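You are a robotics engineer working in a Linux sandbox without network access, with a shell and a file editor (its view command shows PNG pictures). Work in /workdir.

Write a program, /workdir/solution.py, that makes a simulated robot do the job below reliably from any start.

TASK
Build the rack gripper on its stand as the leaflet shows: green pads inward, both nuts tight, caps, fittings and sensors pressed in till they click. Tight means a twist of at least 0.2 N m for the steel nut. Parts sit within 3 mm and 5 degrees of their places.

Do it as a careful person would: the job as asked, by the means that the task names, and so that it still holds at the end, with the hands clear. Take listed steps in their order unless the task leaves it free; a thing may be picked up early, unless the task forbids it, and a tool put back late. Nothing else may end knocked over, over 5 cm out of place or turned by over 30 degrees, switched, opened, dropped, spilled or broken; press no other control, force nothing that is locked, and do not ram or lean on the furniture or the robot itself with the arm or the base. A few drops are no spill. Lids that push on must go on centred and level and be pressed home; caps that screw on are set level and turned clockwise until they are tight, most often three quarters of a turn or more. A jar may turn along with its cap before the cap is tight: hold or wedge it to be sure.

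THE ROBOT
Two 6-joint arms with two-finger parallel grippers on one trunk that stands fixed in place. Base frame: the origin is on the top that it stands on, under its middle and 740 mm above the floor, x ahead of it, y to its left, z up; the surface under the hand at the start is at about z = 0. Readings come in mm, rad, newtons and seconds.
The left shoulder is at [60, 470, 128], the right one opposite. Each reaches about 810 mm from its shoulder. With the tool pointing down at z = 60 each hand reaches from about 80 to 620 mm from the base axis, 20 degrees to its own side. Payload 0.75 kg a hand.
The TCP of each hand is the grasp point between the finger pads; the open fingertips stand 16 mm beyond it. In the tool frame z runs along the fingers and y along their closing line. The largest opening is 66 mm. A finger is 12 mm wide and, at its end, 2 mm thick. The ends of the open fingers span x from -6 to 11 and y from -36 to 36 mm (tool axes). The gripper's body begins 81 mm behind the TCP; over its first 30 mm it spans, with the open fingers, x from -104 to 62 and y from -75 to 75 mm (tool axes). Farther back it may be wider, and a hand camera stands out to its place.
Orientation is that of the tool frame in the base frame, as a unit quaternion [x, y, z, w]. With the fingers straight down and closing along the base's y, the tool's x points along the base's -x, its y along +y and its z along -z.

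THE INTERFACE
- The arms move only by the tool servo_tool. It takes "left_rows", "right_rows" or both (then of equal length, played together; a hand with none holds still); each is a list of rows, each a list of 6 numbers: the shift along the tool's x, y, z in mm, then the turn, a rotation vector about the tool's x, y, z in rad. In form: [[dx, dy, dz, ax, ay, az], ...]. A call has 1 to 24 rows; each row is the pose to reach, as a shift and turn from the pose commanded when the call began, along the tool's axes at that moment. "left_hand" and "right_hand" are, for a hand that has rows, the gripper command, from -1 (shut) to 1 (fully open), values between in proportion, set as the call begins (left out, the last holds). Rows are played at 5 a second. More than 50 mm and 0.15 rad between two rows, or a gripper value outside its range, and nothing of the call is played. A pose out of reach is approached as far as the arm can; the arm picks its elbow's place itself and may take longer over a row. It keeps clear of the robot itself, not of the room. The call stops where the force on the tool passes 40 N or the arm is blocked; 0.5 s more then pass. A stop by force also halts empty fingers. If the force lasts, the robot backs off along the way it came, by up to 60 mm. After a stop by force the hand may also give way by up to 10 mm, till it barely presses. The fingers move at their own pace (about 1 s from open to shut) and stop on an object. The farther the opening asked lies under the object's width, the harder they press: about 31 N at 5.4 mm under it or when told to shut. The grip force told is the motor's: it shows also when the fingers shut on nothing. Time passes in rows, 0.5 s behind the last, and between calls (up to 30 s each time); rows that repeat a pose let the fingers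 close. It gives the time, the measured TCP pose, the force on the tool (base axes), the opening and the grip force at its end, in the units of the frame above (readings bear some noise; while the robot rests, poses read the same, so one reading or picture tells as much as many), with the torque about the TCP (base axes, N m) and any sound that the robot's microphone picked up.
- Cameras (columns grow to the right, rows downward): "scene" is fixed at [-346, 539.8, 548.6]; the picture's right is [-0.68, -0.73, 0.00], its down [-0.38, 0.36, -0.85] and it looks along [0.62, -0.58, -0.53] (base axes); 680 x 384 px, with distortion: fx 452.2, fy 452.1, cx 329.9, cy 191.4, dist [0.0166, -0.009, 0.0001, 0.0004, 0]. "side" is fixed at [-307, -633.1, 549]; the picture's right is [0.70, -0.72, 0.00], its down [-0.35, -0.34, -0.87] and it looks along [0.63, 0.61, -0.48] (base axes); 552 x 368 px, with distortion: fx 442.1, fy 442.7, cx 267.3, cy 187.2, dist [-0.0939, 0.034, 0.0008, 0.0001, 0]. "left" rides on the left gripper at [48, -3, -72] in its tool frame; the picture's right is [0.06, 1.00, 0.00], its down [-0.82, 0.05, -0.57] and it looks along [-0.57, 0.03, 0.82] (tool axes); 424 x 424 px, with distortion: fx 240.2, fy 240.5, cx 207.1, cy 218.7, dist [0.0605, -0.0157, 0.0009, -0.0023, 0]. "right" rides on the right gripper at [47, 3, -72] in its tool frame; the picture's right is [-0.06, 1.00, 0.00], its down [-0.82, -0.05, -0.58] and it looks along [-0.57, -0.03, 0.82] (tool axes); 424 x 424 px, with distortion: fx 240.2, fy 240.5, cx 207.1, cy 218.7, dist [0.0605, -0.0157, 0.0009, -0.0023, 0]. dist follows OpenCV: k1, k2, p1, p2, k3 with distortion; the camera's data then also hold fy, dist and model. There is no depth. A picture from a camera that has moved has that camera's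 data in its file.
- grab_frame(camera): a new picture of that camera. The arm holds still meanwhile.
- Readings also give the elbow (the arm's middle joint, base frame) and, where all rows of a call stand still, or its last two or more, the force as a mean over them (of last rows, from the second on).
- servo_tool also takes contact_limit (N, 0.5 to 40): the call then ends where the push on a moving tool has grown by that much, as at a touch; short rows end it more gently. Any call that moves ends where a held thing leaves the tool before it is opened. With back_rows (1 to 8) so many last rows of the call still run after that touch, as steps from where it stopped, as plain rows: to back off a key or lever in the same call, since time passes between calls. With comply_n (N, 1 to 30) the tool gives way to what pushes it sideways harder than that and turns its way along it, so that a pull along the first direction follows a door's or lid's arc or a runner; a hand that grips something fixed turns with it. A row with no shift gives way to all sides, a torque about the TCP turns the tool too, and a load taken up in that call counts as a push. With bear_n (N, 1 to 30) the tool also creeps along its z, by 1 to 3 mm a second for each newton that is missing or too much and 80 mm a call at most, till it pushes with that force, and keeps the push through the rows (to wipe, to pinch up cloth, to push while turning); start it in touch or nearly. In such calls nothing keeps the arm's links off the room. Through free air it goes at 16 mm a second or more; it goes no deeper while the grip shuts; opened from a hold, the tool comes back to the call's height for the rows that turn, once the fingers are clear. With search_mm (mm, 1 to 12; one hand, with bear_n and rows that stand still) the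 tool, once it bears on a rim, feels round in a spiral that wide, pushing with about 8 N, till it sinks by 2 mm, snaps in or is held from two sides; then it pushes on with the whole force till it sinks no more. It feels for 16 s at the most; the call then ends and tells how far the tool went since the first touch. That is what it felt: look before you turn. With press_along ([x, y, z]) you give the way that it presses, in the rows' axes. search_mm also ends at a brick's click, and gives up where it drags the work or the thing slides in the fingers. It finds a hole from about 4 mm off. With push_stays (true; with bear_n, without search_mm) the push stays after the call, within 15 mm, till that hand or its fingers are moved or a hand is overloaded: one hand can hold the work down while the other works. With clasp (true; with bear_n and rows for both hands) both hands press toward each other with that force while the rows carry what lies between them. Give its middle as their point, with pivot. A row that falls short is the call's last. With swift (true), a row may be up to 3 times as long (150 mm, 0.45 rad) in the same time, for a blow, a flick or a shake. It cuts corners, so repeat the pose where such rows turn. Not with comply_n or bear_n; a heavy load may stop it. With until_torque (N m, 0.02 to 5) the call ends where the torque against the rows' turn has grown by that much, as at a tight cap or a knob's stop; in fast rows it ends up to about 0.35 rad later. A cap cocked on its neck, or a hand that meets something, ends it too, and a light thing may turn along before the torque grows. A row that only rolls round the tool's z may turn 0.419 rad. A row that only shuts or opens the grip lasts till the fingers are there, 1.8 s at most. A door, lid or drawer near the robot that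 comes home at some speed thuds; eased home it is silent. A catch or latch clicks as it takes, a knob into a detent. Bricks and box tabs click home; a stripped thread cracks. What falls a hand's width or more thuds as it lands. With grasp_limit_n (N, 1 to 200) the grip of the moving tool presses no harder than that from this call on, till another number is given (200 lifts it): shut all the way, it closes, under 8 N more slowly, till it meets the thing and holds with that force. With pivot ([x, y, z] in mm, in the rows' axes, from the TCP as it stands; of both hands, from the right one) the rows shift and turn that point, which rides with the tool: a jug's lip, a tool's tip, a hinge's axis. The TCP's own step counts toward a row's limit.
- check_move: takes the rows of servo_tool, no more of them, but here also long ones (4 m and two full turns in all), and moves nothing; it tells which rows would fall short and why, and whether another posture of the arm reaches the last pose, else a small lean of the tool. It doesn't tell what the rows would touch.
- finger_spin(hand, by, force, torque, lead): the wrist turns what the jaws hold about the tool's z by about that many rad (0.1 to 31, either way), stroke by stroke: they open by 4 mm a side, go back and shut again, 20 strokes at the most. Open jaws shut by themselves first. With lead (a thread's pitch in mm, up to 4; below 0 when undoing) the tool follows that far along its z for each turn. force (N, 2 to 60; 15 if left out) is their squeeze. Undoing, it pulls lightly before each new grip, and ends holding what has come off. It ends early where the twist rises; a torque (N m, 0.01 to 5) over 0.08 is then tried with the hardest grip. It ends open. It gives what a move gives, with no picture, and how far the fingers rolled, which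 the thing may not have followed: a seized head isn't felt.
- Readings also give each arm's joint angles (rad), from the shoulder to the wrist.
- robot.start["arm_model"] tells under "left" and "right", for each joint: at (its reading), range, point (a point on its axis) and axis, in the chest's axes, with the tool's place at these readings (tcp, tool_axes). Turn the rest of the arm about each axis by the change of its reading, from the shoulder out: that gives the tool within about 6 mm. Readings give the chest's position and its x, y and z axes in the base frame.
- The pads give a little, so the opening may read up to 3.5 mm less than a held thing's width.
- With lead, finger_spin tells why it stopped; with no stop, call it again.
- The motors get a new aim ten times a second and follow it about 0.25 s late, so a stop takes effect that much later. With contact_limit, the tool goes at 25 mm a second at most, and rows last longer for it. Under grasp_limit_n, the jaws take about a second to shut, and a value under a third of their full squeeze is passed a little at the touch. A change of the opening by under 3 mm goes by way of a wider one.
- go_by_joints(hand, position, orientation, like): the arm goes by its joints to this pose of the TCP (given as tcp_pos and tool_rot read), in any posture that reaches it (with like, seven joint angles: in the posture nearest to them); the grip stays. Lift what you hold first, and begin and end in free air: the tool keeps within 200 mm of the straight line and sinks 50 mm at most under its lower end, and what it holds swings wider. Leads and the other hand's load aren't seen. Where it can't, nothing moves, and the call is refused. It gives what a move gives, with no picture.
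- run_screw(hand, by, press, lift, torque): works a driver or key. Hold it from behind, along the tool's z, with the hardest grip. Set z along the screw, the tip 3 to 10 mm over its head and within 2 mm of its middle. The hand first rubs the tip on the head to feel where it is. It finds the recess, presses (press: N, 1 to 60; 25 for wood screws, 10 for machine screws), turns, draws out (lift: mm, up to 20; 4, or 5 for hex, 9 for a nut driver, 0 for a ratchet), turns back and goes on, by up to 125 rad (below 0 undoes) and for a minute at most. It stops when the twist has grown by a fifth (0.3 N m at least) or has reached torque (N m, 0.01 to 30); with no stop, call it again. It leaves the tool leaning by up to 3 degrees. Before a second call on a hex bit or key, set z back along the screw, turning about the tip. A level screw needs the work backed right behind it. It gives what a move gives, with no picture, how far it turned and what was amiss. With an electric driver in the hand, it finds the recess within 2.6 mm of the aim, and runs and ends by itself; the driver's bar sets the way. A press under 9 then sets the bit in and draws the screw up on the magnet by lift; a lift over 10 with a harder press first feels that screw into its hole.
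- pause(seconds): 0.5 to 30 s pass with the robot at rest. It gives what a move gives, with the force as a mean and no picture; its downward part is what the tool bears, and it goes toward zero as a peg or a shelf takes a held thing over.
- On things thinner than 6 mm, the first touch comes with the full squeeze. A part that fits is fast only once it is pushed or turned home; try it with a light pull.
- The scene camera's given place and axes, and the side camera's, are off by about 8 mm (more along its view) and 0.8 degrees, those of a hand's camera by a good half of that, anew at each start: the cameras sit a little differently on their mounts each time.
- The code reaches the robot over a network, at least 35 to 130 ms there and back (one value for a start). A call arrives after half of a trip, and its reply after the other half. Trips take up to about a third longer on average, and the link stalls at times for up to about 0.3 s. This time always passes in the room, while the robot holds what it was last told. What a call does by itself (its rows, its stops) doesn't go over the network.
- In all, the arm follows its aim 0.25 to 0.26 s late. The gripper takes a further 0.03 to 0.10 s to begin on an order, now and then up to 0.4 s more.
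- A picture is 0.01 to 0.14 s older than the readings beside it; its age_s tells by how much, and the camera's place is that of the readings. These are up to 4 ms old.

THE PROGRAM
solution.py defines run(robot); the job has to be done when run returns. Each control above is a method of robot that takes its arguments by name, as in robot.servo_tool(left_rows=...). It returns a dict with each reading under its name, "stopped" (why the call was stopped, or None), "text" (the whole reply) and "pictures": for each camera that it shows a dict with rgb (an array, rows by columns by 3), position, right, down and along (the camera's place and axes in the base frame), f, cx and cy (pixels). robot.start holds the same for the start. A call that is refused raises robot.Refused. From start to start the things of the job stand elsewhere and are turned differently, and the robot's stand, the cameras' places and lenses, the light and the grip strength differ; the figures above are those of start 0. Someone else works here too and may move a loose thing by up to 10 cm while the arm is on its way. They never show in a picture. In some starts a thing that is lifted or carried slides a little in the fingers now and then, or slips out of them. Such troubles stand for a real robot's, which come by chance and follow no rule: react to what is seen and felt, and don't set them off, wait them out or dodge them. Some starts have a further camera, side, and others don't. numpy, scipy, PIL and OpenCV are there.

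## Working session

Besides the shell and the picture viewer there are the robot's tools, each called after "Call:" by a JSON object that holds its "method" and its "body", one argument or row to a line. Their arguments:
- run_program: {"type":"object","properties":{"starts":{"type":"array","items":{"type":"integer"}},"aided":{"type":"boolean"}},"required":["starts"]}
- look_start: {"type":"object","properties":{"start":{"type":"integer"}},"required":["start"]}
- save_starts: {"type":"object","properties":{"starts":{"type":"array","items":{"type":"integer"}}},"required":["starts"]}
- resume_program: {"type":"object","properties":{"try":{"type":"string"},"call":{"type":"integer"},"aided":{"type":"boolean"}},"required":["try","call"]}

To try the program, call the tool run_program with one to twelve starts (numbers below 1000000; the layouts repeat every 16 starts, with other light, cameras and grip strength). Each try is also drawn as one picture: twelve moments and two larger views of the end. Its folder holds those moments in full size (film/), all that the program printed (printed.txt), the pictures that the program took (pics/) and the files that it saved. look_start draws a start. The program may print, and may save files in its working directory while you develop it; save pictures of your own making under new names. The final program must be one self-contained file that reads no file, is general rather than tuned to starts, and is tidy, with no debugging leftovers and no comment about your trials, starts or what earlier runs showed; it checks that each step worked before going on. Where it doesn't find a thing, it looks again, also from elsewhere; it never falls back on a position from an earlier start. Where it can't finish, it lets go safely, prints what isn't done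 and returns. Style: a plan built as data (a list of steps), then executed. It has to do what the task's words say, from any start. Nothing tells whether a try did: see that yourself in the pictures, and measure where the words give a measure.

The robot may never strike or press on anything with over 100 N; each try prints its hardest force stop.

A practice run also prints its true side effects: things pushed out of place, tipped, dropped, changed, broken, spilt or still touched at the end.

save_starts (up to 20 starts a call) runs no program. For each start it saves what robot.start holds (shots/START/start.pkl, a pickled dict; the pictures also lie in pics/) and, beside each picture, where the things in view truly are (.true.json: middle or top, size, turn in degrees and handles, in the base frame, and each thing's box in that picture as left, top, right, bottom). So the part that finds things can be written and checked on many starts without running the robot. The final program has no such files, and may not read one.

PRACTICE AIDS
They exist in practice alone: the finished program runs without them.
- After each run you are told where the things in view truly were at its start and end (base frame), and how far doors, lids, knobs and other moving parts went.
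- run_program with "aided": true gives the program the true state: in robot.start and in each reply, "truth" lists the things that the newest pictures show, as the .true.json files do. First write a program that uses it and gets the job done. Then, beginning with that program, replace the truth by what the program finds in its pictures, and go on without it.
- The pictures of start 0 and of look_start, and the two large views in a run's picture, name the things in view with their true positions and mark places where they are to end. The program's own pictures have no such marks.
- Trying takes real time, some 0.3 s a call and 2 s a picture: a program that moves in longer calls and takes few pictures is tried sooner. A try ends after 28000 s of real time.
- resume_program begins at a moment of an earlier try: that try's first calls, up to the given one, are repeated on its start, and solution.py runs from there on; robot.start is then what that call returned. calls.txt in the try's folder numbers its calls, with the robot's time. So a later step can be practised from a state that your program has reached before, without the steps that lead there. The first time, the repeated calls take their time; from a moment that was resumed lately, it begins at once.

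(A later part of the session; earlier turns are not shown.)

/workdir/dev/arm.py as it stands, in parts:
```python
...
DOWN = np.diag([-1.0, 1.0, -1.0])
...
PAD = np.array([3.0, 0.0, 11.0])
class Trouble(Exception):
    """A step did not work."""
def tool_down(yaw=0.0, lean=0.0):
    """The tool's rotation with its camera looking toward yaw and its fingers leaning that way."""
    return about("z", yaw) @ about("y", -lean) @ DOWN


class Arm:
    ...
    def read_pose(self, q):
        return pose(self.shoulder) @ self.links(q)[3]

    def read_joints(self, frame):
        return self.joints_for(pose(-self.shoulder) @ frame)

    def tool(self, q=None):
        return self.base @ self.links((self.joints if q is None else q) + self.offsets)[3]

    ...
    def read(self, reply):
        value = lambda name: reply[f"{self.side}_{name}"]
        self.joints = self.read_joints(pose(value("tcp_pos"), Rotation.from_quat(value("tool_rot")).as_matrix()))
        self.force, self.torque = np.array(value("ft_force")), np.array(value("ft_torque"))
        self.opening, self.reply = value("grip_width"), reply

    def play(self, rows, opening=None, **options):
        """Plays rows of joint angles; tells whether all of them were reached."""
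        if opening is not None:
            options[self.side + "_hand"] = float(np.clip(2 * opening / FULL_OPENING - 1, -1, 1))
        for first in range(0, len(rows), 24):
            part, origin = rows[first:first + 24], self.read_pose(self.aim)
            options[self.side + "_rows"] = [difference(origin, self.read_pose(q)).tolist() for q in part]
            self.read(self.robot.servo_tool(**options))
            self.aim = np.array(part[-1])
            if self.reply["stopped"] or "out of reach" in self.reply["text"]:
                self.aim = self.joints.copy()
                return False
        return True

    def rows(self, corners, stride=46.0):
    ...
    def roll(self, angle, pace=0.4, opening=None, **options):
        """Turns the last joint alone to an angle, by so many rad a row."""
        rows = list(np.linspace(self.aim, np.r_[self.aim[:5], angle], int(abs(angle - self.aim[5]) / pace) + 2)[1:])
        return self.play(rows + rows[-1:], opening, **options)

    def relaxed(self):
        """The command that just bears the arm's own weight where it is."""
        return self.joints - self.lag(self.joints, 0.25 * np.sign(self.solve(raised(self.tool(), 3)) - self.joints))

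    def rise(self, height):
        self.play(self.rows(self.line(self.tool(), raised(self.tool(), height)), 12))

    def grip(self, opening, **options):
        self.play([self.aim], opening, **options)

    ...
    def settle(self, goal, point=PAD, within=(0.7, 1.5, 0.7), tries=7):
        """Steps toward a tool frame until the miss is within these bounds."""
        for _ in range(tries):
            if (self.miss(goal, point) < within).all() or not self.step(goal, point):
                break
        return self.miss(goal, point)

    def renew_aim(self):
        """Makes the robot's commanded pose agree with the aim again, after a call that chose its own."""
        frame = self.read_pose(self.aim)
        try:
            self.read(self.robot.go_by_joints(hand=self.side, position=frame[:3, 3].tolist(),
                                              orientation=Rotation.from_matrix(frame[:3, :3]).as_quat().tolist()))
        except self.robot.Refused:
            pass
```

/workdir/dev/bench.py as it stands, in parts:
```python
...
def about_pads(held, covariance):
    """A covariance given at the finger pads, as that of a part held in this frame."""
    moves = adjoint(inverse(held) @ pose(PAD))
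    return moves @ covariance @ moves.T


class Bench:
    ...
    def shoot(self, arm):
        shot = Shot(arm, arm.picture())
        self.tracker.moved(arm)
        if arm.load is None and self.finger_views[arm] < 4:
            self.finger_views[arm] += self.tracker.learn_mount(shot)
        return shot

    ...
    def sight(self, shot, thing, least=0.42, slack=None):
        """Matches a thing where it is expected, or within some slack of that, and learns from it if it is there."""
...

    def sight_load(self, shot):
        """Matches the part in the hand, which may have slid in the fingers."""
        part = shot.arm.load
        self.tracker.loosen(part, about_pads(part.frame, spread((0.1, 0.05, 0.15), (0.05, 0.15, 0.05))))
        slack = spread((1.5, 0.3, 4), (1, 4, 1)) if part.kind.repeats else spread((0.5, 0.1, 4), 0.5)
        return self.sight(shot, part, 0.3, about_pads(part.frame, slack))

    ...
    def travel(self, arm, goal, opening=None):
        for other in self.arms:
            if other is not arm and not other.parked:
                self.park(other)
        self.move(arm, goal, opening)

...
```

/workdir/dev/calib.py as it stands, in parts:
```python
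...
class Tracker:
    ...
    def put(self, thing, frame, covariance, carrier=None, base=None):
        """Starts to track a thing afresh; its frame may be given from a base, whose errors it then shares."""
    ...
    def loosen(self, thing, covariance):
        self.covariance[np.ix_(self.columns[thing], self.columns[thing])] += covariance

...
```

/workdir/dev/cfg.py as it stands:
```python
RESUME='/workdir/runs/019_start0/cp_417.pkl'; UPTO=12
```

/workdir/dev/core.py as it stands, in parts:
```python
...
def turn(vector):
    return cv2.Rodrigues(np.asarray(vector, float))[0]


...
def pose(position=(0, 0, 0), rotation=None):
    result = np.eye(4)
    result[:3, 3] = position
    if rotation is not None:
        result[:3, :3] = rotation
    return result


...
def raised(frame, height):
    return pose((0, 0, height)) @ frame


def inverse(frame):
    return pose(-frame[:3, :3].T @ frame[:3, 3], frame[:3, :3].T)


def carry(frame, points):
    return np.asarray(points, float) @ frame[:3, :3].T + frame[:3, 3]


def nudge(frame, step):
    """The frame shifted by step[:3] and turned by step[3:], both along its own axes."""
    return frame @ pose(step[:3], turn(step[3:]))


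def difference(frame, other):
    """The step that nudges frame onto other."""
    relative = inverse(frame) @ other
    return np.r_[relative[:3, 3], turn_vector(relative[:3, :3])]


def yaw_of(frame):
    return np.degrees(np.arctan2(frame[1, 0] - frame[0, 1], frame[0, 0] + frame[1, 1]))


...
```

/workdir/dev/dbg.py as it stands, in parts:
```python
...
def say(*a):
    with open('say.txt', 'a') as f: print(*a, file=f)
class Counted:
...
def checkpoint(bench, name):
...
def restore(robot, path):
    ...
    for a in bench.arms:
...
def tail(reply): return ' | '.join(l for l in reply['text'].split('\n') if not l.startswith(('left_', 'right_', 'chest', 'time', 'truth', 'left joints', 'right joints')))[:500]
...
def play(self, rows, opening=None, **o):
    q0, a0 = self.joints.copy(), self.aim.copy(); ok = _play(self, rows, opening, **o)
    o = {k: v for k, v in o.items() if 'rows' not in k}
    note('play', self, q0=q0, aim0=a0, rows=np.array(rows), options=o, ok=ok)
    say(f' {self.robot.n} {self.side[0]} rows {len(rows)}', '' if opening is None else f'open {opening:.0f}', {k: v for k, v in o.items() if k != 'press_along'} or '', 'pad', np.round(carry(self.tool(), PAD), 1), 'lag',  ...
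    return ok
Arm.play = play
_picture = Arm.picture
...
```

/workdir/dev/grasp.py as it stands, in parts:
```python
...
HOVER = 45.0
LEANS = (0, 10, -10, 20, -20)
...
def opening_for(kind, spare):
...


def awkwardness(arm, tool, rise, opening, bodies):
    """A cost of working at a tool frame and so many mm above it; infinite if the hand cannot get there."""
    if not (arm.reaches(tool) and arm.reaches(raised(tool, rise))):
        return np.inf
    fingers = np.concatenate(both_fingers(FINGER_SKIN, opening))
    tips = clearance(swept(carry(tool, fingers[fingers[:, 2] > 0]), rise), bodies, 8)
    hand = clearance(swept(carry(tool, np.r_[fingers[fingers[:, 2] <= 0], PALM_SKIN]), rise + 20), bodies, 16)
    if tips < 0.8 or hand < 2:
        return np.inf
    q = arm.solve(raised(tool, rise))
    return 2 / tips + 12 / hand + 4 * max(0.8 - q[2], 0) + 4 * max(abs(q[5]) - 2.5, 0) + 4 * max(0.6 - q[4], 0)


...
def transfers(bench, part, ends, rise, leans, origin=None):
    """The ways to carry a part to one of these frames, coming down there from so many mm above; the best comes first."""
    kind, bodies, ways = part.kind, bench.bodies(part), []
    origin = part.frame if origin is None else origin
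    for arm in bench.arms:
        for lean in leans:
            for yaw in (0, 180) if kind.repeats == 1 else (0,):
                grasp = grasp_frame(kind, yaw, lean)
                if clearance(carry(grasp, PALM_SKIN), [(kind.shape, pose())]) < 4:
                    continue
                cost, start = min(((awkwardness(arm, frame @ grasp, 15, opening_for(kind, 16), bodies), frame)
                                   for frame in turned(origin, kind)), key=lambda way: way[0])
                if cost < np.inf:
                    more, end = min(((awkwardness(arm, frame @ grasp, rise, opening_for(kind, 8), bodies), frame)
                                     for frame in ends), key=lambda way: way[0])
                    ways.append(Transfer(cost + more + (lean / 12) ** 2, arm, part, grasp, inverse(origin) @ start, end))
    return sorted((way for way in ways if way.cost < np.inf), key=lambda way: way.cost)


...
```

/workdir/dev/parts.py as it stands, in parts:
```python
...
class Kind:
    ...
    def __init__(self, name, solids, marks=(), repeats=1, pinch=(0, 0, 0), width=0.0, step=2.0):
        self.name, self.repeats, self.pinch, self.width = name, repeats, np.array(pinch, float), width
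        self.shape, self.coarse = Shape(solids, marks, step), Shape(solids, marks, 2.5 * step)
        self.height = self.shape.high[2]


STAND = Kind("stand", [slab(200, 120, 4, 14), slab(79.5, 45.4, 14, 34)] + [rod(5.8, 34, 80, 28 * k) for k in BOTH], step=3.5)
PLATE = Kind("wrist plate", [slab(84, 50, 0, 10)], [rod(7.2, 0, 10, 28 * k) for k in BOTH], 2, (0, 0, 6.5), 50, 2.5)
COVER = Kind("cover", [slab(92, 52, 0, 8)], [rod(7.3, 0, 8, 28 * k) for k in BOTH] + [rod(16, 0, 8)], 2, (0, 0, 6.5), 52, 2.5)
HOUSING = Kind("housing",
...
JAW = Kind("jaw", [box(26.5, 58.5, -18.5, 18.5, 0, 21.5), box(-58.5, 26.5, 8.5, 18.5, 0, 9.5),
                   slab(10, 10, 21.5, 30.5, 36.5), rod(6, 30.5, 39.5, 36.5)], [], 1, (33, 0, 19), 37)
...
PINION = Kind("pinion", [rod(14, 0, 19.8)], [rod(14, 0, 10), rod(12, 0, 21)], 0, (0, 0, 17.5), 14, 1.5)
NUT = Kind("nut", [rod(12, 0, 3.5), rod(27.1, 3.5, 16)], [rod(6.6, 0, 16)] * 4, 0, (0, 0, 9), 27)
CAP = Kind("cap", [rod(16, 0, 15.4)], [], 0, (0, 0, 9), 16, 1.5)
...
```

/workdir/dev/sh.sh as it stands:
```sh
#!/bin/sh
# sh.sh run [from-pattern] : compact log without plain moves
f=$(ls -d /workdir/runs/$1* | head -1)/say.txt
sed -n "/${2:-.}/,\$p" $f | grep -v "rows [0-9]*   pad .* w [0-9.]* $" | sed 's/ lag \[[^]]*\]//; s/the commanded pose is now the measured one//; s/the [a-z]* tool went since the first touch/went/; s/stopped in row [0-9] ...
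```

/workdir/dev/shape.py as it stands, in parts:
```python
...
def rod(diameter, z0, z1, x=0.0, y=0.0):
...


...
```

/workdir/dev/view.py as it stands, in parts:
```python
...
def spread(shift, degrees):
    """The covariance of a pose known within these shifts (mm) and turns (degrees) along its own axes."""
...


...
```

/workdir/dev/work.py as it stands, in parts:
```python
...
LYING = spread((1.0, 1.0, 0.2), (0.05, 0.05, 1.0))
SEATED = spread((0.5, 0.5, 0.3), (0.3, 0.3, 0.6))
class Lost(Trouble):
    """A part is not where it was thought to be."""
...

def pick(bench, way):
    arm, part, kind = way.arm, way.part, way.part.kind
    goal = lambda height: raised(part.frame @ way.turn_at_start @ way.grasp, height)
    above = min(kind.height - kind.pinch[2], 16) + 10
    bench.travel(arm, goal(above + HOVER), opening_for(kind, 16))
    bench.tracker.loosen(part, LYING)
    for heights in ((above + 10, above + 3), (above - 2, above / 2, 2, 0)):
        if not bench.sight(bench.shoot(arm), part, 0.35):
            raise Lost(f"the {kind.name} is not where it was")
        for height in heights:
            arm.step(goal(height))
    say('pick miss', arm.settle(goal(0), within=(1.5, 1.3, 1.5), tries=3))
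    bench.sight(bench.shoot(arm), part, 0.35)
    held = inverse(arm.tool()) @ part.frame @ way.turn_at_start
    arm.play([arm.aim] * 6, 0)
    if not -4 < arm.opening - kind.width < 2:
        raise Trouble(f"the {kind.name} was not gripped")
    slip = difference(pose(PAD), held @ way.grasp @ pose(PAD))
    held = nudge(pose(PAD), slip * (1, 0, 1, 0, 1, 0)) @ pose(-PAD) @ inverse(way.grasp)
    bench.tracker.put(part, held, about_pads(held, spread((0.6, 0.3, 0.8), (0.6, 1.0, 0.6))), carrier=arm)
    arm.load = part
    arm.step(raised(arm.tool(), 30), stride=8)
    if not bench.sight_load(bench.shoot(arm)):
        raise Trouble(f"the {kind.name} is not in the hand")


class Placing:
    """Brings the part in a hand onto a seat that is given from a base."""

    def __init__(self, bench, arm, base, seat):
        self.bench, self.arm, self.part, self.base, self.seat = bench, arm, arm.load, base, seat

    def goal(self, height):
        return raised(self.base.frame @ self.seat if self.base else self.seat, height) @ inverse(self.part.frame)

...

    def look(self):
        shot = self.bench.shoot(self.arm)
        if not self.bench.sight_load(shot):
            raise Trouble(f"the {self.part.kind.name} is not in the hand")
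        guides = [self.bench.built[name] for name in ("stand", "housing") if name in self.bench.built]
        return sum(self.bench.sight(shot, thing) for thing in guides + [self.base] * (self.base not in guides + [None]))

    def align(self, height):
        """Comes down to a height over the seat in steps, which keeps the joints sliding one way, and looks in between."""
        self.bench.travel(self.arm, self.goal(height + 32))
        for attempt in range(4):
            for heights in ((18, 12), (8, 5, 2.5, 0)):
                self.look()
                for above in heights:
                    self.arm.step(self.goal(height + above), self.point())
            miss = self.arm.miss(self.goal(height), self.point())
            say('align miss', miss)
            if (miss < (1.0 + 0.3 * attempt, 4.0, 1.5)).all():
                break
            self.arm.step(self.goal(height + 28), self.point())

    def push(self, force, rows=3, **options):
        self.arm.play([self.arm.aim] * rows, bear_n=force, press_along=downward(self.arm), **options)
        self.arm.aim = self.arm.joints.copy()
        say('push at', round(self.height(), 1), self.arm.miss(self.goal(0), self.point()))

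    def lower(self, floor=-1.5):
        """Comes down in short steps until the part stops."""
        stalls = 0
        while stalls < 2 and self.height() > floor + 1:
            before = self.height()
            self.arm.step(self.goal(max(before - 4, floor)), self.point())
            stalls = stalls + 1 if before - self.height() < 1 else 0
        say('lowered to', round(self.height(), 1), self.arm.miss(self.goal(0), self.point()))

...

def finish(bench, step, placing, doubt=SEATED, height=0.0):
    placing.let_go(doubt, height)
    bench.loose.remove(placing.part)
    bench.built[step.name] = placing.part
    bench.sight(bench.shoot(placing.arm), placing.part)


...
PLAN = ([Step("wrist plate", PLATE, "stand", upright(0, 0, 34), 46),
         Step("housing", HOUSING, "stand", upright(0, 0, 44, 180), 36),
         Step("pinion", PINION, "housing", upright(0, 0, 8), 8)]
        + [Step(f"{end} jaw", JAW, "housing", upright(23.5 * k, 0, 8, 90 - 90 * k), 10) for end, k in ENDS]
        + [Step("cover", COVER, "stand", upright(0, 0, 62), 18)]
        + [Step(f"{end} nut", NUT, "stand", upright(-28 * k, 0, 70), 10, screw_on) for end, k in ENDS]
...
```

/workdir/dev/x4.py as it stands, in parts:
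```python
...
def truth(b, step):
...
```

```bash
cd /workdir/dev; sh sh.sh 020 . 230 | grep -v "see stand\|open 38\|wide\|see nut\|open 34\|open 0 "
```

```text
 418 l rows 2 open 35  pad [324.3  70.1  84.2] F [ 0.7 -1.4 -2.4] w 35.0 
nut gap 0.318746703038002
[0.71 0.57 0.28]
 428 l rows 16  {'until_torque': 0.15} pad [316.4  61.6  80.7] F [ 5.5 -9.5 -3.6] w 24.6 : the torque grew by the amount asked; 
   M [ 0.27  0.05 -0.26] q5 -2.8165660864731583 axis [315.63  64.5   80.6 ]
   TRUTH [([-27.7, -0.8, 32.7], 21.0, 0, [70.0, 86.0])]
nut gap 0.31325120449632493
[0.24 0.1  0.43]
 442 l rows 24  {'until_torque': 0.3} pad [312.8  61.4  81.7] F [ 4.5 -7.8  5.8] w 24.6 : the torque grew by the amount asked; 
   M [ 0.3   0.2  -0.19] q5 -2.3454751829113887 axis [313.41  64.35  81.67]
   TRUTH [([-27.7, -0.8, 32.7], 16.0, 0, [70.0, 86.0])]
##### right nut
way True right 2.2910606788667525 lean 0.0 yaw 89.99042333650937 [314.8   13.28  69.75]
 447 r rows 15 open 43  pad [ 179.7 -133.3   65.8] F [1.2 1.1 4.7] w 43.0 
pick miss [1.32 0.06 0.49]
   466 see housing 0.73 n415 [0.5 0.2 0. ] [-0.  -0.1 -0. ]
   470 see housing 0.71 n360 [ 0.   0.1 -0. ] [0. 0. 0.]
align miss [1.16 2.19 0.07]
   477 see housing 0.71 n370 [ 0.2  0.2 -0. ] [-0.  -0.  -0.1]
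   481 see housing 0.73 n360 [ 0.2  0.2 -0. ] [-0. -0.  0.]
align miss [1.08 3.07 0.2 ]
== checkpoint aligned right nut call 485 time 772.1
 486 r rows 3  {'bear_n': 8, 'search_mm': 3} pad [314.5  15.3  77.2] F [1.7 2.1 0.4] w 24.4 went: [0.0, 2.1, -6.6] | : it sank and bears again, or is held from two sides; 
push at -0.4 [4.04 0.41 1.14]
 487 r rows 3 open 35  pad [316.   17.2  93.4] F [ 7.8 16.8  0.1] w 35.4 
nut gap 5.2676842362541265
[0.8  0.78 0.53]
 499 r rows 16  {'until_torque': 0.15} pad [314.9  15.9  83.4] F [-0.1 -2.2  4.1] w 25.3 
   M [0.   0.01 0.1 ] q5 2.838635790318611 axis [314.33  12.97  83.4 ]
   TRUTH [([-27.8, -0.9, 32.7], 16.0, 0, [70.0, 86.0]), ([28.2, -0.6, 37.8], 124.0, 0, [75.0, 91.0])]
nut gap 4.6788600407600285
[1.47 1.23 0.54]
 513 r rows 16  {'until_torque': 0.15} pad [314.9  16.   86.4] F [1.  0.7 0.5] w 25.3 
   M [-0.18  0.16  0.05] q5 2.8429928579047123 axis [314.33  13.1   86.42]
   TRUTH [([-27.8, -0.9, 32.7], 16.0, 0, [70.0, 86.0]), ([28.2, -0.6, 37.8], 155.0, 0, [74.0, 91.0])]
nut gap 3.6157086560542666
[0.35 0.16 0.32]
 525 r rows 16  {'until_torque': 0.15} pad [314.8  16.5  82.7] F [ -7.1 -14.3  -0.6] w 25.3 
   M [ 0.34 -0.22  0.07] q5 2.8428255673349847 axis [314.27  13.53  82.72]
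   TRUTH [([-27.8, -0.9, 32.7], 16.0, 0, [70.0, 86.0]), ([28.2, -0.6, 36.8], -173.0, 0, [74.0, 90.0])]
nut gap 2.700454429563024
[0.58 0.86 0.45]
 537 r rows 16  {'until_torque': 0.15} pad [314.9  16.   83.6] F [4.4 8.  6.4] w 25.3 
   M [-0.23  0.07  0.05] q5 2.8476584856783793 axis [314.26  13.05  83.58]
   TRUTH [([-27.8, -0.9, 32.7], 16.0, 0, [70.0, 86.0]), ([28.2, -0.6, 35.8], -143.0, 0, [73.0, 89.0])]
nut gap 1.761703140063105
[0.52 3.29 0.31]
 552 r rows 16  {'until_torque': 0.15} pad [314.6  16.6  76.5] F [ 5.4 10.1  3.6] w 25.3 
   M [-0.16  0.24  0.07] q5 2.8434296425433803 axis [314.07  13.64  76.56]
   TRUTH [([-27.8, -0.9, 32.7], 16.0, 0, [70.0, 86.0]), ([28.2, -0.6, 34.8], -113.0, 0, [72.0, 88.0])]
nut gap 1.0064801077166408
[0.52 0.11 0.27]
 565 r rows 16  {'until_torque': 0.15} pad [314.9  15.7  79.8] F [ 0.4  0.3 -5.2] w 25.5 
   M [ 0.35 -0.05  0.09] q5 2.84622511479881 axis [314.27  12.73  79.82]
   TRUTH [([-27.8, -0.9, 32.7], 17.0, 0, [70.0, 86.0]), ([28.2, -0.6, 33.8], -81.0, 0, [71.0, 87.0])]
nut gap 0.11134304179462617
[1.08 0.07 0.13]
 578 r rows 16  {'until_torque': 0.15} pad [310.9  13.1  83. ] F [2.1 4.1 1.9] w 25.3 : the torque grew by the amount asked; 
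   M [-0.03 -0.07 -0.16] q5 0.919045014652534 axis [313.81  13.6   82.95]
   TRUTH [([-27.8, -0.9, 32.7], 17.0, 0, [70.0, 86.0]), ([28.2, -0.6, 32.8], 81.0, 0, [70.0, 86.0])]
nut gap -0.5371886573126545
[0.91 1.42 0.31]
 593 r rows 24  {'until_torque': 0.3} pad [317.2  14.3  80.3] F [0.5 1.1 0. ] w 25.3 : the torque grew by the amount asked; 
   M [-0.11  0.12 -0.11] q5 -2.3380495037867832 axis [314.34  13.52  80.29]
   TRUTH [([-27.8, -0.9, 32.7], 17.0, 0, [70.0, 86.0]), ([28.2, -0.6, 32.8], 65.0, 0, [70.0, 86.0])]
   TRUTH [([-27.8, -0.9, 32.7], 17.0, 0, [70.0, 86.0]), ([28.2, -0.6, 32.8], 65.0, 0, [70.0, 86.0])]
== checkpoint right nut call 597 time 931.8
##### left finger
way True right 6.965620547786264 lean 19.999999999999993 yaw -89.01947592026538 [314.23 110.13  73.85]
 599 r rows 34 open 40  pad [ 292.1 -165.3   80.9] F [2.7 1.6 5.2] w 40.2 
   601 see finger 0.87 n108 [ 0.7 -0.5  0.8] [0.  0.1 0.3]
   605 see finger 0.82 n111 [-0.   0.2 -0.3] [0.1 0.2 0. ]
pick miss [0.54 0.26 0.31]
   611 see finger 0.93 n70 [0.1 0.  1.1] [-0.  -0.1 -0. ]
   615 see finger held 0.69 n51 [ 0.1 -0.1  0.3] [-0.1 -0.  -0.4]
   618 see finger held 0.95 n32 [-0.5 -0.   0.3] [0.  0.3 0. ]
   622 see finger held 0.94 n32 [-0.1 -0.   0. ] [-0. -0.  0.]
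align miss [0.22 0.69 0.31]
== checkpoint aligned left finger call 626 time 970.7
lowered to 17.6 [ 0.43 17.63  0.68]
 630 r rows 3  {'bear_n': 12, 'search_mm': 4} pad [314.9 122.2  81.4] F [-1.3 -2.3 -1.8] w 23.2 went: [0.1, 0.6, -1.3] | stops so far: 1, the hardest at 40 N | : the force on the tool passed its limit at 40 N (the readings are fro
push at 15.5 [ 1.72 15.5   5.9 ]
 631 r rows 3  {'bear_n': 12, 'search_mm': 4} pad [317.2 131.8  72.2] F [ -6.1 -13.3  -3. ] w 23.2 went: [1.6, 7.3, -9.2] | stops so far: 1, the hardest at 40 N | : it sank and bears again, or is held from two sides; 
push at 5.2 [11.17  5.15  9.29]
 632 r rows 3  {'bear_n': 12, 'search_mm': 4} pad [317.4 140.8  64.6] F [ -6.1 -10.6  -2.6] w 23.2 went: [-0.5, 5.1, -4.8] | stops so far: 2, the hardest at 40 N | : the force on the tool passed its limit at 40 N (the readings are
push at -3.1 [19.83  3.14 11.54]
 633 r rows 3 open 32  pad [316.9 140.2  65.5] F [ -4.9 -10.6  -4.1] w 32.2 stops so far: 2, the hardest at 40 N
 634 r rows 4   pad [314.8 138.3  96.4] F [-1.4 -3.9 -6.1] w 32.2 stops so far: 2, the hardest at 40 N
   636 see finger 0.56 n22 [ 5.5  1.4 -2.2] [-0.1  0.1 -1.3]
   TRUTH []
== checkpoint left finger call 637 time 1004.5
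##### right finger
way True right 4.382035383741362 lean 10.000000000000012 yaw -90.70296519262119 [314.24 -27.78  73.86]
 639 r rows 30 open 40  pad [ 411.5 -228.7   77.3] F [0.  1.1 3.9] w 40.2 stops so far: 2, the hardest at 40 N
   641 see finger 0.71 n212 [ 0.7 -1.  -0.9] [-0.3  0.5 -0.4]
 642 r rows 6   pad [ 412.2 -228.1   41.3] F [-1.8 -3.   1.7] w 40.2 stops so far: 2, the hardest at 40 N
 643 r rows 2   pad [ 411.5 -225.3   37.2] F [2.6 2.4 3.8] w 40.2 stops so far: 2, the hardest at 40 N
   645 see finger 0.64 n222 [-1.2 -0.5  0.7] [0.1 0.1 0. ]
 646 r rows 2   pad [ 411.6 -226.4   32. ] F [0.2 0.1 2.8] w 40.2 stops so far: 2, the hardest at 40 N
 647 r rows 3   pad [ 412.1 -228.5   19.6] F [1.7 1.3 4.3] w 40.2 stops so far: 2, the hardest at 40 N
 648 r rows 3   pad [ 412.9 -226.8    9.4] F [2.  1.2 4.5] w 40.2 stops so far: 2, the hardest at 40 N
 649 r rows 2   pad [ 409.4 -227.4    7.6] F [-3.4 -1.4  1.1] w 40.2 stops so far: 2, the hardest at 40 N
 650 r rows 2   pad [ 413.1 -227.9    7.3] F [0.5 0.4 2.9] w 40.2 stops so far: 2, the hardest at 40 N
pick miss [0.68 0.31 0.12]
   652 see finger 0.60 n189 [-0.4 -0.   0.4] [0.  0.1 0.2]
 654 r rows 7   pad [ 413.6 -229.1   35.8] F [-0.9  0.  -7.5] w 23.5 stops so far: 2, the hardest at 40 N
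   656 see finger held 0.64 n160 [ 0.7 -0.  -0.3] [-0.2  0.8  0.4]
 658 r rows 27   pad [315.1 -19.3 136.7] F [ -7.1 -11.7  -2.4] w 23.5 stops so far: 2, the hardest at 40 N
   660 see finger held 0.64 n160 [ 0.1 -0.  -0. ] [-0.   0.   0.1]
   660 see housing 0.69 n198 [-0.7  0.2  0.1] [-0.   0.1 -0. ]
   660 see jaw 0.43 n33 [1.1 0.6 0.1] [-0.   0.1  0.1]
 661 r rows 4   pad [313.6 -20.1 119.4] F [-0.7  1.3  3.9] w 23.5 stops so far: 2, the hardest at 40 N
 662 r rows 2   pad [316.6 -21.5 114.5] F [0.3 2.4 4.2] w 23.5 stops so far: 2, the hardest at 40 N
   664 see finger held 0.61 n162 [ 0. -0. -0.] [0. 0. 0.]
   664 see housing 0.68 n181 [-0.3  0.1  0.1] [-0.  0. -0.]
   664 see jaw 0.53 n32 [ 0.5  0.2 -0. ] [-0. -0. -0.]
 665 r rows 2   pad [316.4 -21.9 109.4] F [1.4 3.6 4. ] w 23.5 stops so far: 2, the hardest at 40 N
 666 r rows 2   pad [315.8 -21.3 107.6] F [-0.5 -0.7  2.8] w 23.5 stops so far: 2, the hardest at 40 N
 667 r rows 2   pad [314.8 -22.  101.1] F [2.5 5.7 2.9] w 23.5 stops so far: 2, the hardest at 40 N
 668 r rows 2   pad [315.  -21.8 100.9] F [-2.5 -4.7 -0.8] w 23.5 stops so far: 2, the hardest at 40 N
align miss [0.57 1.35 0.32]
== checkpoint aligned right finger call 668 time 1047.1
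 669 r rows 2   pad [315.1 -20.9  96.8] F [3.5 5.5 3. ] w 23.5 stops so far: 2, the hardest at 40 N
 670 r rows 2   pad [315.1 -21.5  94.7] F [-4.4 -6.2  0.5] w 23.5 stops so far: 2, the hardest at 40 N
 671 r rows 2   pad [316.7 -20.7  92.8] F [0.7 1.7 3.4] w 23.5 stops so far: 2, the hardest at 40 N
 672 r rows 2   pad [315.5 -21.1  90.1] F [1.5 1.9 3.9] w 23.5 stops so far: 2, the hardest at 40 N
 673 r rows 2   pad [315.4 -21.7  85.5] F [1.6 2.7 4.4] w 23.5 stops so far: 2, the hardest at 40 N
 674 r rows 2   pad [314.4 -21.3  81.3] F [1.8 2.4 4.1] w 23.5 stops so far: 2, the hardest at 40 N
 675 r rows 2   pad [314.4 -21.   81.2] F [1.3 1.6 5.3] w 23.5 stops so far: 2, the hardest at 40 N
 676 r rows 2   pad [314.4 -21.   81.1] F [1.6 2.2 7.3] w 23.5 stops so far: 2, the hardest at 40 N
lowered to 0.3 [0.73 0.32 0.2 ]
 677 r rows 3 open 32  pad [314.3 -21.4  81.3] F [-2.4 -6.2 -3.9] w 32.4 stops so far: 2, the hardest at 40 N
 678 r rows 4   pad [313.  -22.  115.7] F [ 0.  -0.2 -7.1] w 32.4 stops so far: 2, the hardest at 40 N
   680 see finger 0.34 n222 [ 2.1 -0.7  0.2] [ 0.3 -0.1 -0.4]
   TRUTH [([75.9, -0.5, 69.8], -90.0, 8, [73.0, 157.0])]
== checkpoint right finger call 681 time 1058.7
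##### left cap
way True left 5.696596998022015 lean 10.000000000000012 yaw -89.01913595379918 [314.47 101.36  83.82]
 682 r rows 18   pad [ 245.7 -403.5  259.2] F [7.1 3.6 7.6] w 32.4 stops so far: 2, the hardest at 40 N
 683 l rows 20 open 32  pad [447.5  16.5  73. ] F [-16.5  17.2  -2.6] w 31.5 stops so far: 2, the hardest at 40 N
   685 see cap 0.79 n83 [-0.3 -0.7 -1.4] [-0.4  0.2 -0. ]
 686 l rows 7   pad [447.2  18.6  35.4] F [ 5.8 -4.6  5.3] w 31.5 stops so far: 2, the hardest at 40 N
 687 l rows 2   pad [441.1  15.8  26.1] F [-17.1  18.7  -1.6] w 31.5 stops so far: 2, the hardest at 40 N
   689 see cap 0.80 n85 [-0.8 -0.3 -0.2] [-0.1  0.4 -0.1]
 690 l rows 3   pad [445.1  16.1  23.3] F [ 5.6 -6.9  3.8] w 31.5 stops so far: 2, the hardest at 40 N
 691 l rows 2   pad [444.6  15.4  17.9] F [ 5.6 -5.4  3.7] w 31.5 stops so far: 2, the hardest at 40 N
 692 l rows 2   pad [443.3  15.   14.8] F [ 3.9 -4.3  4.6] w 31.5 stops so far: 2, the hardest at 40 N
 693 l rows 2   pad [444.3  15.9  10.6] F [ 4.3 -4.6  5. ] w 31.5 stops so far: 2, the hardest at 40 N
pick miss [1.31 0.39 0.45]
   695 see cap 0.74 n107 [-0.2 -0.1  1.1] [-0.1  0.2 -0.1]
 697 l rows 8   pad [443.8  18.1  31.3] F [-2.8  1.8 -7.3] w 15.0 stops so far: 2, the hardest at 40 N
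   699 see cap held 0.88 n43 [-0.1  0.1  0.7] [-0.4 -0.4 -0. ]
 701 l rows 33   pad [312.6 101.  123.9] F [  8.3 -11.8   3.6] w 15.0 stops so far: 2, the hardest at 40 N
   703 see cap held 0.83 n15 [0.1 0.  0.1] [-0. -0. -0.]
```

```bash
cd /workdir/dev; python3 sv.py 020 622 664 680 703 -g
```

```text
(no output)
```

View /workdir/v/o.png

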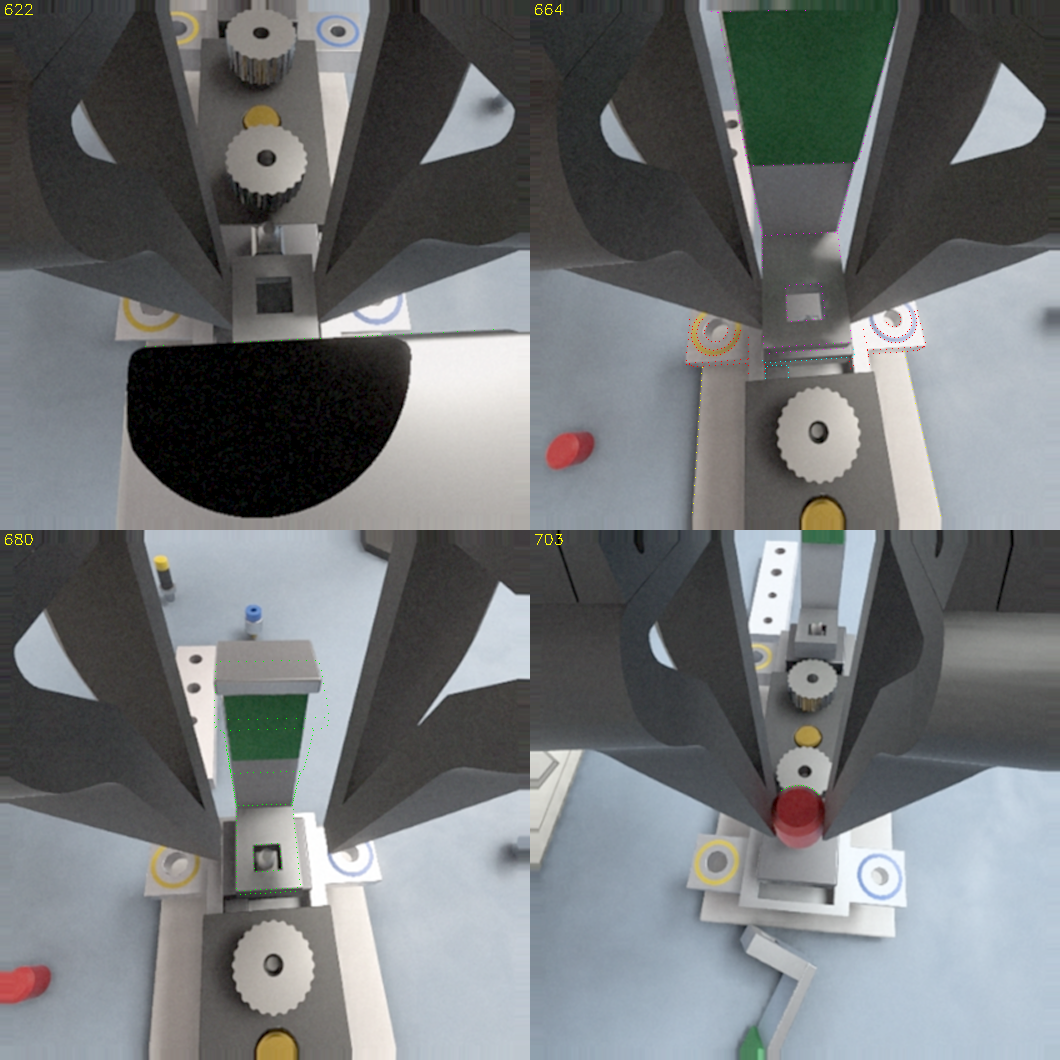

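```bash
cd /workdir/runs/020_start0; ls film; ls pics | grep scene | tail -4; python3 - <<'E'
import cv2,glob,numpy as np
f=sorted(glob.glob('pics/*scene.png'))[-1]; a=cv2.imread(f)[120:260,210:370]; a=cv2.resize(a,None,fx=4,fy=4,interpolation=cv2.INTER_CUBIC)
b=cv2.imread('film.png'); print(b.shape)
H=b.shape[0]; c=b[int(H*0.55):]; c=cv2.resize(c,None,fx=560/c.shape[0],fy=560/c.shape[0])
cv2.imwrite('/workdir/v/o.png',np.hstack([a,c]))
E
```

```text
00_569s.png
01_631s.png
02_689s.png
03_720s.png
04_802s.png
05_820s.png
06_854s.png
07_891s.png
08_930s.png
09_982s.png
10_1059s.png
11_1097s.png
694_scene.json
694_scene.png
739_scene.json
739_scene.png
(1000, 1280, 3)
```

View /workdir/v/o.png

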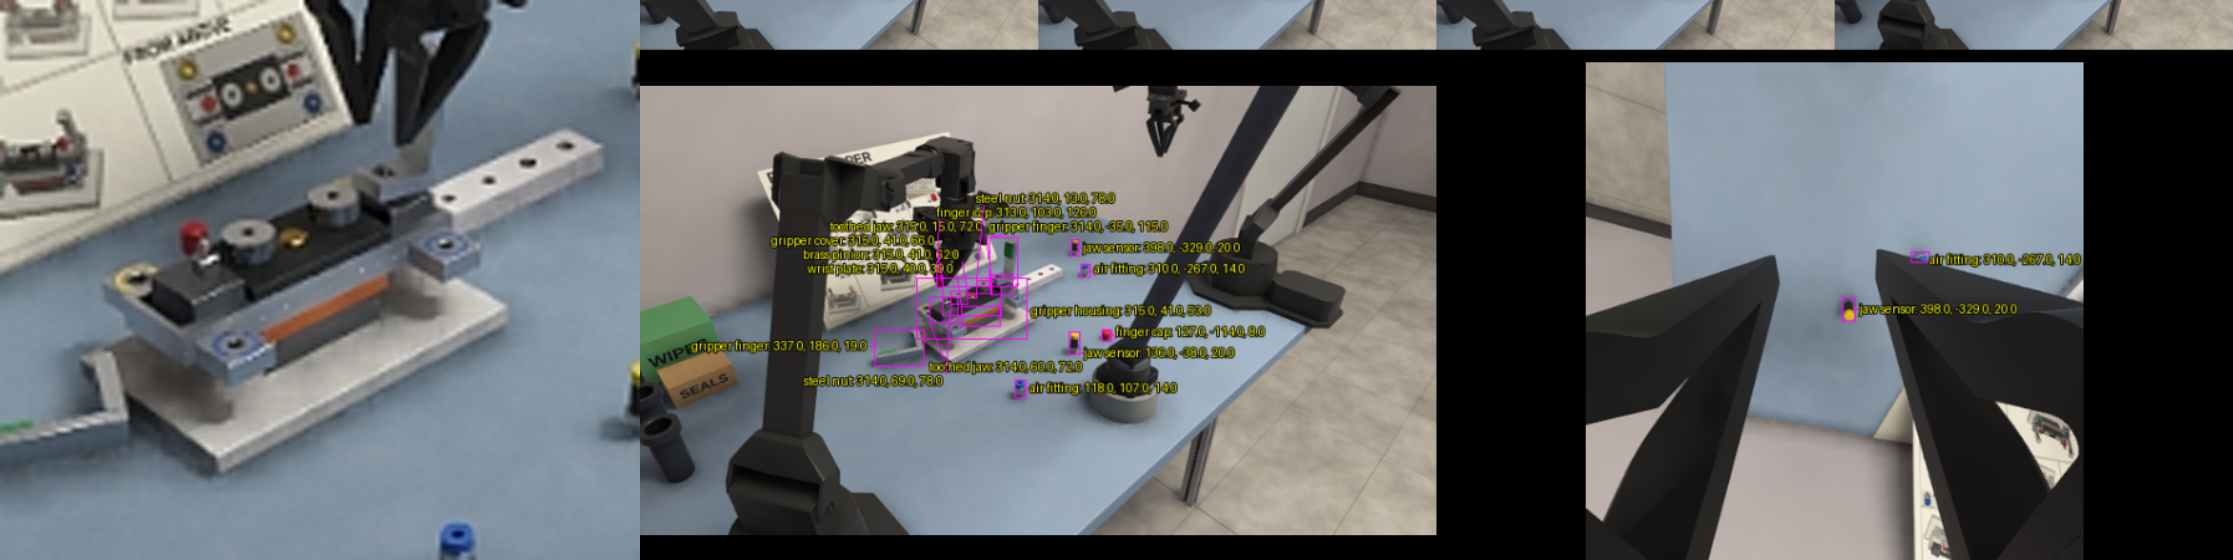

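```bash
cd /workdir/dev; grep -E "^ (48[3-9]|49[0-9]|57[7-9]|58[0-1]|59[2-5]|62[6-9]|630) " ../runs/020_start0/say.txt | cut -c1-330; grep -E "^ (33[2-9]|34[0-2]) " ../runs/019_start0/say.txt | cut -c1-300
```

```text
 483 r rows 2   pad [314.   11.2  95.1] lag [-5 25 11  5 -1  2] F [ -7.5 -13.3  -3.6] w 26.0 
 484 r rows 2   pad [315.6  12.2  95.1] lag [-5 23  5  4  0  2] F [-2.5 -6.3  1.1] w 26.0 
 485 r rows 2   pad [315.1  12.5  92.7] lag [-5 24 -7 -3  7  1] F [3.3 5.1 4.6] w 26.0 
 486 r rows 3  {'bear_n': 8, 'search_mm': 3} pad [314.5  15.3  77.2] lag [0 0 0 0 0 0] F [1.7 2.1 0.4] w 24.4 the right tool went since the first touch: [0.0, 2.1, -6.6] | stopped in row 3 (right hand): it sank and bears again, or is held from two sides; the commanded pose is now the measured one
 487 r rows 3 open 35  pad [316.   17.2  93.4] lag [-2 19 12  1 -6 -1] F [ 7.8 16.8  0.1] w 35.4 
 488 r rows 4   pad [313.5  12.2 130.8] lag [  0  10  24   0 -13   0] F [-3.  -4.2 -5.9] w 35.4 
 491 r rows 7 open 38  pad [316.4  18.2 137.4] lag [ -1   6  11   2 -11   4] F [ 8.8 17.1  5.4] w 38.4 
 494 r rows 6   pad [318.2  16.4 114.2] lag [-1 -8  5  1 -6  1] F [5.3 9.5 4.4] w 38.4 
 495 r rows 4   pad [317.1  17.3 104.7] lag [ -1 -14  -9  -2   2   0] F [1.8 4.  5.1] w 38.4 
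 496 r rows 3   pad [317.2  14.5  91.7] lag [ -1 -20  -1   2  -2   2] F [1.6 3.2 4.8] w 38.4 
 497 r rows 2   pad [316.2  15.2  85.2] lag [  0 -13  -7  -4   5   2] F [0.4 0.3 3.8] w 38.4 
 498 r rows 1 open 0  pad [316.1  15.3  84.6] lag [ -2 -14  -4   1   2   2] F [-0.7 -2.   6. ] w 25.3 
 499 r rows 16  {'until_torque': 0.15} pad [314.9  15.9  83.4] lag [ -2 -13   0   0  -2 -11] F [-0.1 -2.2  4.1] w 25.3 
 577 r rows 1 open 0  pad [316.4  15.9  83.3] lag [  2 -10   4   4   0   3] F [-10.1 -17.6  -0.3] w 25.8 
 578 r rows 16  {'until_torque': 0.15} pad [310.9  13.1  83. ] lag [0 0 0 0 0 0] F [2.1 4.1 1.9] w 25.3 stopped in row 12 (right hand): the torque grew by the amount asked; the commanded pose is now the measured one
 580 r rows 2 open 34  pad [310.9  13.1  86.2] lag [ -1  11  -1  -2   4 -13] F [ -4.  -11.8  -5.7] w 34.3 
 581 r rows 3   pad [310.9  12.6 115.6] lag [  0  -2   5  -1  -2 -17] F [ -8.3 -14.4  -5.5] w 34.3 
 592 r rows 1 open 0  pad [315.7  15.1  79.8] lag [  2  -7  27   3 -15 -16] F [ -9.  -15.6  -4. ] w 25.8 
 593 r rows 24  {'until_torque': 0.3} pad [317.2  14.3  80.3] lag [0 0 0 0 0 0] F [0.5 1.1 0. ] w 25.3 stopped in row 14 (right hand): the torque grew by the amount asked; the commanded pose is now the measured one
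 595 r rows 2 open 34  pad [318.   13.9  81.5] lag [  0  10  16  -5  -7 -10] F [-2.2 -7.5 -4.7] w 34.3 
 626 r rows 2   pad [314.3 119.7  86.5] lag [  4  37 -14  -3  10  -5] F [11.2 24.8  1.2] w 23.2 
 627 r rows 2   pad [314.6 119.8  82.4] lag [  4  39 -17  -3  10  -2] F [13.4 25.9  0.9] w 23.2 
 628 r rows 2   pad [314.5 119.5  81.9] lag [  4  31 -14  -6   9  -3] F [12.  26.4  3.1] w 23.2 
 629 r rows 2   pad [314.1 119.3  82.1] lag [  4  18  14  -6 -10 -13] F [11.9 26.8  2.9] w 23.2 
 630 r rows 3  {'bear_n': 12, 'search_mm': 4} pad [314.9 122.2  81.4] lag [0 0 0 0 0 0] F [-1.3 -2.3 -1.8] w 23.2 the right tool went since the first touch: [0.1, 0.6, -1.3] | stops so far: 1, the hardest at 40 N | stopped in row 3 (right hand): the force on the tool passed its limit at 40 N (the readings are from after the stop
 332 l rows 3  {'bear_n': 8, 'search_mm': 3} pad [313.2  65.7  83.8] lag [0 0 0 0 0 0] F [ 4.2 -6.9  5.3] w 25.3 the left tool went since the first touch: [-1.6, 0.9, -5.1] | stopped in row 3 (left hand): it sank and bears again, or is held from two sides; the commanded pose is now the measured one
 334 l rows 3 open 34  pad [314.5  64.6  88. ] lag [ 2 26  9  0 -4  2] F [-2.4  1.9 -7.4] w 34.3 
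 335 l rows 2   pad [313.5  66.1 103.8] lag [ 0 20  9  1 -5  0] F [-2.7  4.1 -7.8] w 34.3 
 336 l rows 3 open 38  pad [315.5  65.8 104.9] lag [ 0 21  4  0  0  2] F [ 1.6 -2.6 -2.8] w 38.4 
 339 l rows 2   pad [317.3  65.7 108. ] lag [ 5 19 12 -5 -8  9] F [-1.5  5.1 -7.2] w 38.4 
 340 l rows 3   pad [315.9  65.6  99.3] lag [ 3 18 -5 -3  3  4] F [  8.5 -13.7   2.4] w 38.4 
 341 l rows 2   pad [315.7  65.6  94.2] lag [  3  18 -10  -5   6   6] F [  7.4 -11.3   2. ] w 38.4 
 342 l rows 2   pad [316.3  67.3  88.5] lag [ 3 17 -6  0  2  1] F [  8.4 -12.8   1.3] w 38.4 
```

```bash
cd /workdir/dev; python3 - <<'E'
s=open('arm.py').read()
s=s.replace('''            if self.reply["stopped"] or "out of reach" in self.reply["text"]:
                self.aim = self.joints.copy()
                return False
        return True
''','''            stopped = bool(self.reply["stopped"]) or "out of reach" in self.reply["text"]
            if stopped or "bear_n" in options:
                self.relax()
                return not stopped
        return True

    def relax(self):
        """Commands, in absolute terms, the pose that just bears the arm's own weight where it is."""
        reply, self.aim = self.reply, self.relaxed()
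        frame = self.read_pose(self.aim)
        try:
            self.read(self.robot.go_by_joints(hand=self.side, position=frame[:3, 3].tolist(),
                                              orientation=Rotation.from_matrix(frame[:3, :3]).as_quat().tolist()))
        except self.robot.Refused:
            self.aim = self.joints.copy()
        self.before, self.reply = self.reply, reply
''')
a=s.index('\n    def renew_aim(self)'); s=s[:a]
open('arm.py','w').write(s)
s=open('dbg.py').read()
s=s.replace("    return ok\nArm.play","    if not ok or 'bear_n' in o: say('      stop was at', np.round(carry(self.tool(self.read_joints(pose(self.reply[self.side + '_tcp_pos'], Rotation.from_quat(self.reply[self.side + '_tool_rot']).as_matrix()))), PAD), 1), 'F', self.reply[self.side + '_ft_force'], 'M', self.reply[self.side + '_ft_torque'], tail(getattr(self, 'before', self.reply))[:100])\n    return ok\nArm.play")
open('dbg.py','w').write(s)
s=open('grasp.py').read()
s=s.replace("[(kind.shape, pose())]) < 4:","[(kind.shape, pose())]) < 9:").replace("4 * max(0.8 - q[2], 0)","12 * max(0.95 - q[2], 0)")
open('grasp.py','w').write(s)
s=open('work.py').read()
a=s.index('def pick('); b=s.index('class Placing')
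s=s[:a]+'''def over_part(way, height):
    return raised(way.part.frame @ way.turn_at_start @ way.grasp, height)


def hover(bench, way, doubt):
    """Brings the open hand over a part and looks at it."""
    arm, kind = way.arm, way.part.kind
    bench.travel(arm, over_part(way, kind.rim + HOVER), opening_for(kind, 16))
    shot = bench.shoot(arm)
    bench.sight_guides(shot)
    bench.tracker.loosen(way.part, doubt)
    if not bench.sight(shot, way.part, 0.35):
        raise Lost(f"the {kind.name} is not where it was")


def take_hold(bench, way):
    """Comes down on a part from over it and shuts the fingers on it."""
    arm, part, kind = way.arm, way.part, way.part.kind
    for height in (kind.rim + 10, kind.rim + 3):
        arm.step(over_part(way, height))
    if not bench.sight(bench.shoot(arm), part, 0.35):
        raise Lost(f"the {kind.name} is not where it was")
    for height in (kind.rim - 2, kind.rim / 2, 2, 0):
        arm.step(over_part(way, height))
    say('pick miss', arm.settle(over_part(way, 0), within=(1.5, 1.3, 1.5), tries=3))
    bench.sight(bench.shoot(arm), part, 0.35)
    held = inverse(arm.tool()) @ part.frame @ way.turn_at_start
    arm.play([arm.aim] * 6, 0)
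    if not kind.fits(arm.opening):
        raise Trouble(f"the {kind.name} was not gripped")
    return held


def pick(bench, way):
    arm, part = way.arm, way.part
    hover(bench, way, LYING)
    slip = difference(pose(PAD), take_hold(bench, way) @ way.grasp @ pose(PAD))
    held = nudge(pose(PAD), slip * (1, 0, 1, 0, 1, 0)) @ pose(-PAD) @ inverse(way.grasp)
    bench.tracker.put(part, held, about_pads(held, spread((0.6, 0.3, 0.8), (0.6, 1.0, 0.6))), carrier=arm)
    arm.load = part
    arm.step(raised(arm.tool(), 30), stride=8)
    bench.sight_load(bench.shoot(arm))


'''+s[b:]
a=s.index('    def look(self)'); b=s.index('    def align(')
s=s[:a]+'''    def look(self):
        shot = self.bench.shoot(self.arm)
        if not self.part.kind.fits(self.arm.opening):
            raise Trouble(f"the {self.part.kind.name} is not in the hand")
        self.bench.sight_load(shot)
        self.bench.sight_guides(shot, self.base)

'''+s[b:]
s=s.replace("        self.arm.aim = self.arm.joints.copy()\n","")
s=s.replace("max(before - 4, floor)","max(before - 3, floor)").replace("before - self.height() < 1 else","before - self.height() < 0.8 else")
s=s.replace('''def finish(bench''','''def centre(bench, step):
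    """Slides a jaw along its runner to its place, if it is not there."""
    jaw, base = bench.built[step.name], bench.built[step.base]
    for _ in range(4):
        way = transfers(bench, jaw, [jaw.frame], 15, LEANS)[0]
        hover(bench, way, spread((2.5, 0.3, 0.1), (0.1, 0.1, 0.5)))
        off = carry(inverse(base.frame @ step.seat), jaw.frame[:3, 3])
        say('jaw off', off, way.arm.side, way.cost); truth(bench, step)
        if abs(off[0]) < 1.3:
            return
        arm = way.arm
        held = take_hold(bench, way)
        for _ in range(5):
            seat = base.frame @ step.seat
            off = carry(inverse(seat), (arm.tool() @ held)[:3, 3])[0]
            say('  off', off)
            if abs(off) < 0.7:
                break
            arm.step(pose(-off * seat[:3, 0]) @ arm.tool())
        arm.play([arm.relaxed()] * 3, opening_for(JAW, 10))
        bench.tracker.put(jaw, step.seat @ pose((off, 0, 0)), SEATED, base=base)
        arm.rise(50)


def finish(bench''')
open('work.py','w').write(s)
s=open('bench.py').read()
s=s.replace('''    def sight_load(self''','''    def sight_guides(self, shot, more=None):
        """Matches the large bodies of the work, which tell where the hand is."""
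        guides = [self.built[name] for name in ("stand", "housing") if name in self.built]
        return sum(self.sight(shot, thing) for thing in guides + [more] * (more not in guides + [None]))

    def sight_load(self''')
open('bench.py','w').write(s)
s=open('parts.py').read()
s=s.replace('''        self.height = self.shape.high[2]
''','''        self.height = self.shape.high[2]
        self.rim = min(self.height - self.pinch[2], 16) + 10

    def fits(self, opening):
        return -4 < opening - self.width < 2
''').replace("rod(6.6, 0, 16)] * 4, 0, (0, 0, 9), 27)","rod(6.6, 0, 16)] * 4, 0, (0, 0, 9), 27)")
open('parts.py','w').write(s)
E
cat > x5.py <<'E'
def run(robot):
    robot = Counted(robot); b = restore(robot, RESUME)
    for a in b.arms:
        a.sag = np.array([0, 0, 1.5e-3, 0, 2.5e-3, 0]); a.relax()
    step = PLAN[7]; arm = b.arms[1]; base = b.built['stand']
    goal = lambda height: pose(carry(base.frame @ step.seat, (0, 0, height)), tool_down(yaw_of(arm.tool() @ pose(rotation=DOWN)))) @ pose(-PAD)
    arm.roll(0.5, opening=38); sh = b.shoot(arm); b.sight(sh, base); b.sight(sh, b.built[step.name])
    for h in (30, 22, 16, 12): arm.step(goal(h))
    arm.settle(goal(10)); arm.grip(0); q0 = arm.aim.copy(); T0 = arm.read_pose(q0)
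    for a in list(np.arange(0, .45, .04)) + [.4, .35, .3, .25, .2, .15, .1, 0, -.1]:
        q = arm.read_joints(T0 @ pose(PAD) @ pose(rotation=turn([0, 0, a])) @ pose(-PAD)); arm.play([q, q])
        robot.grab_frame(camera='scene')
        say('TQ', round(a, 2), 'lag', round(1e3 * (arm.aim[5] - arm.joints[5])), 'Mz', arm.torque[2], 'w', arm.opening, 'pad', carry(arm.tool(), PAD), [t['yaw'] for t in robot.truth if t['name'] == 'steel nut'], robot.truth[1]['yaw'])
    arm.play([arm.relaxed()] * 2, 36); arm.rise(40)
    for step in PLAN[3:5]: centre(b, step)
    checkpoint(b, 'centred')
E
sh go.sh 020_start0/cp_597.pkl 12 x5
```

```text
1372 /workdir/solution.py
```

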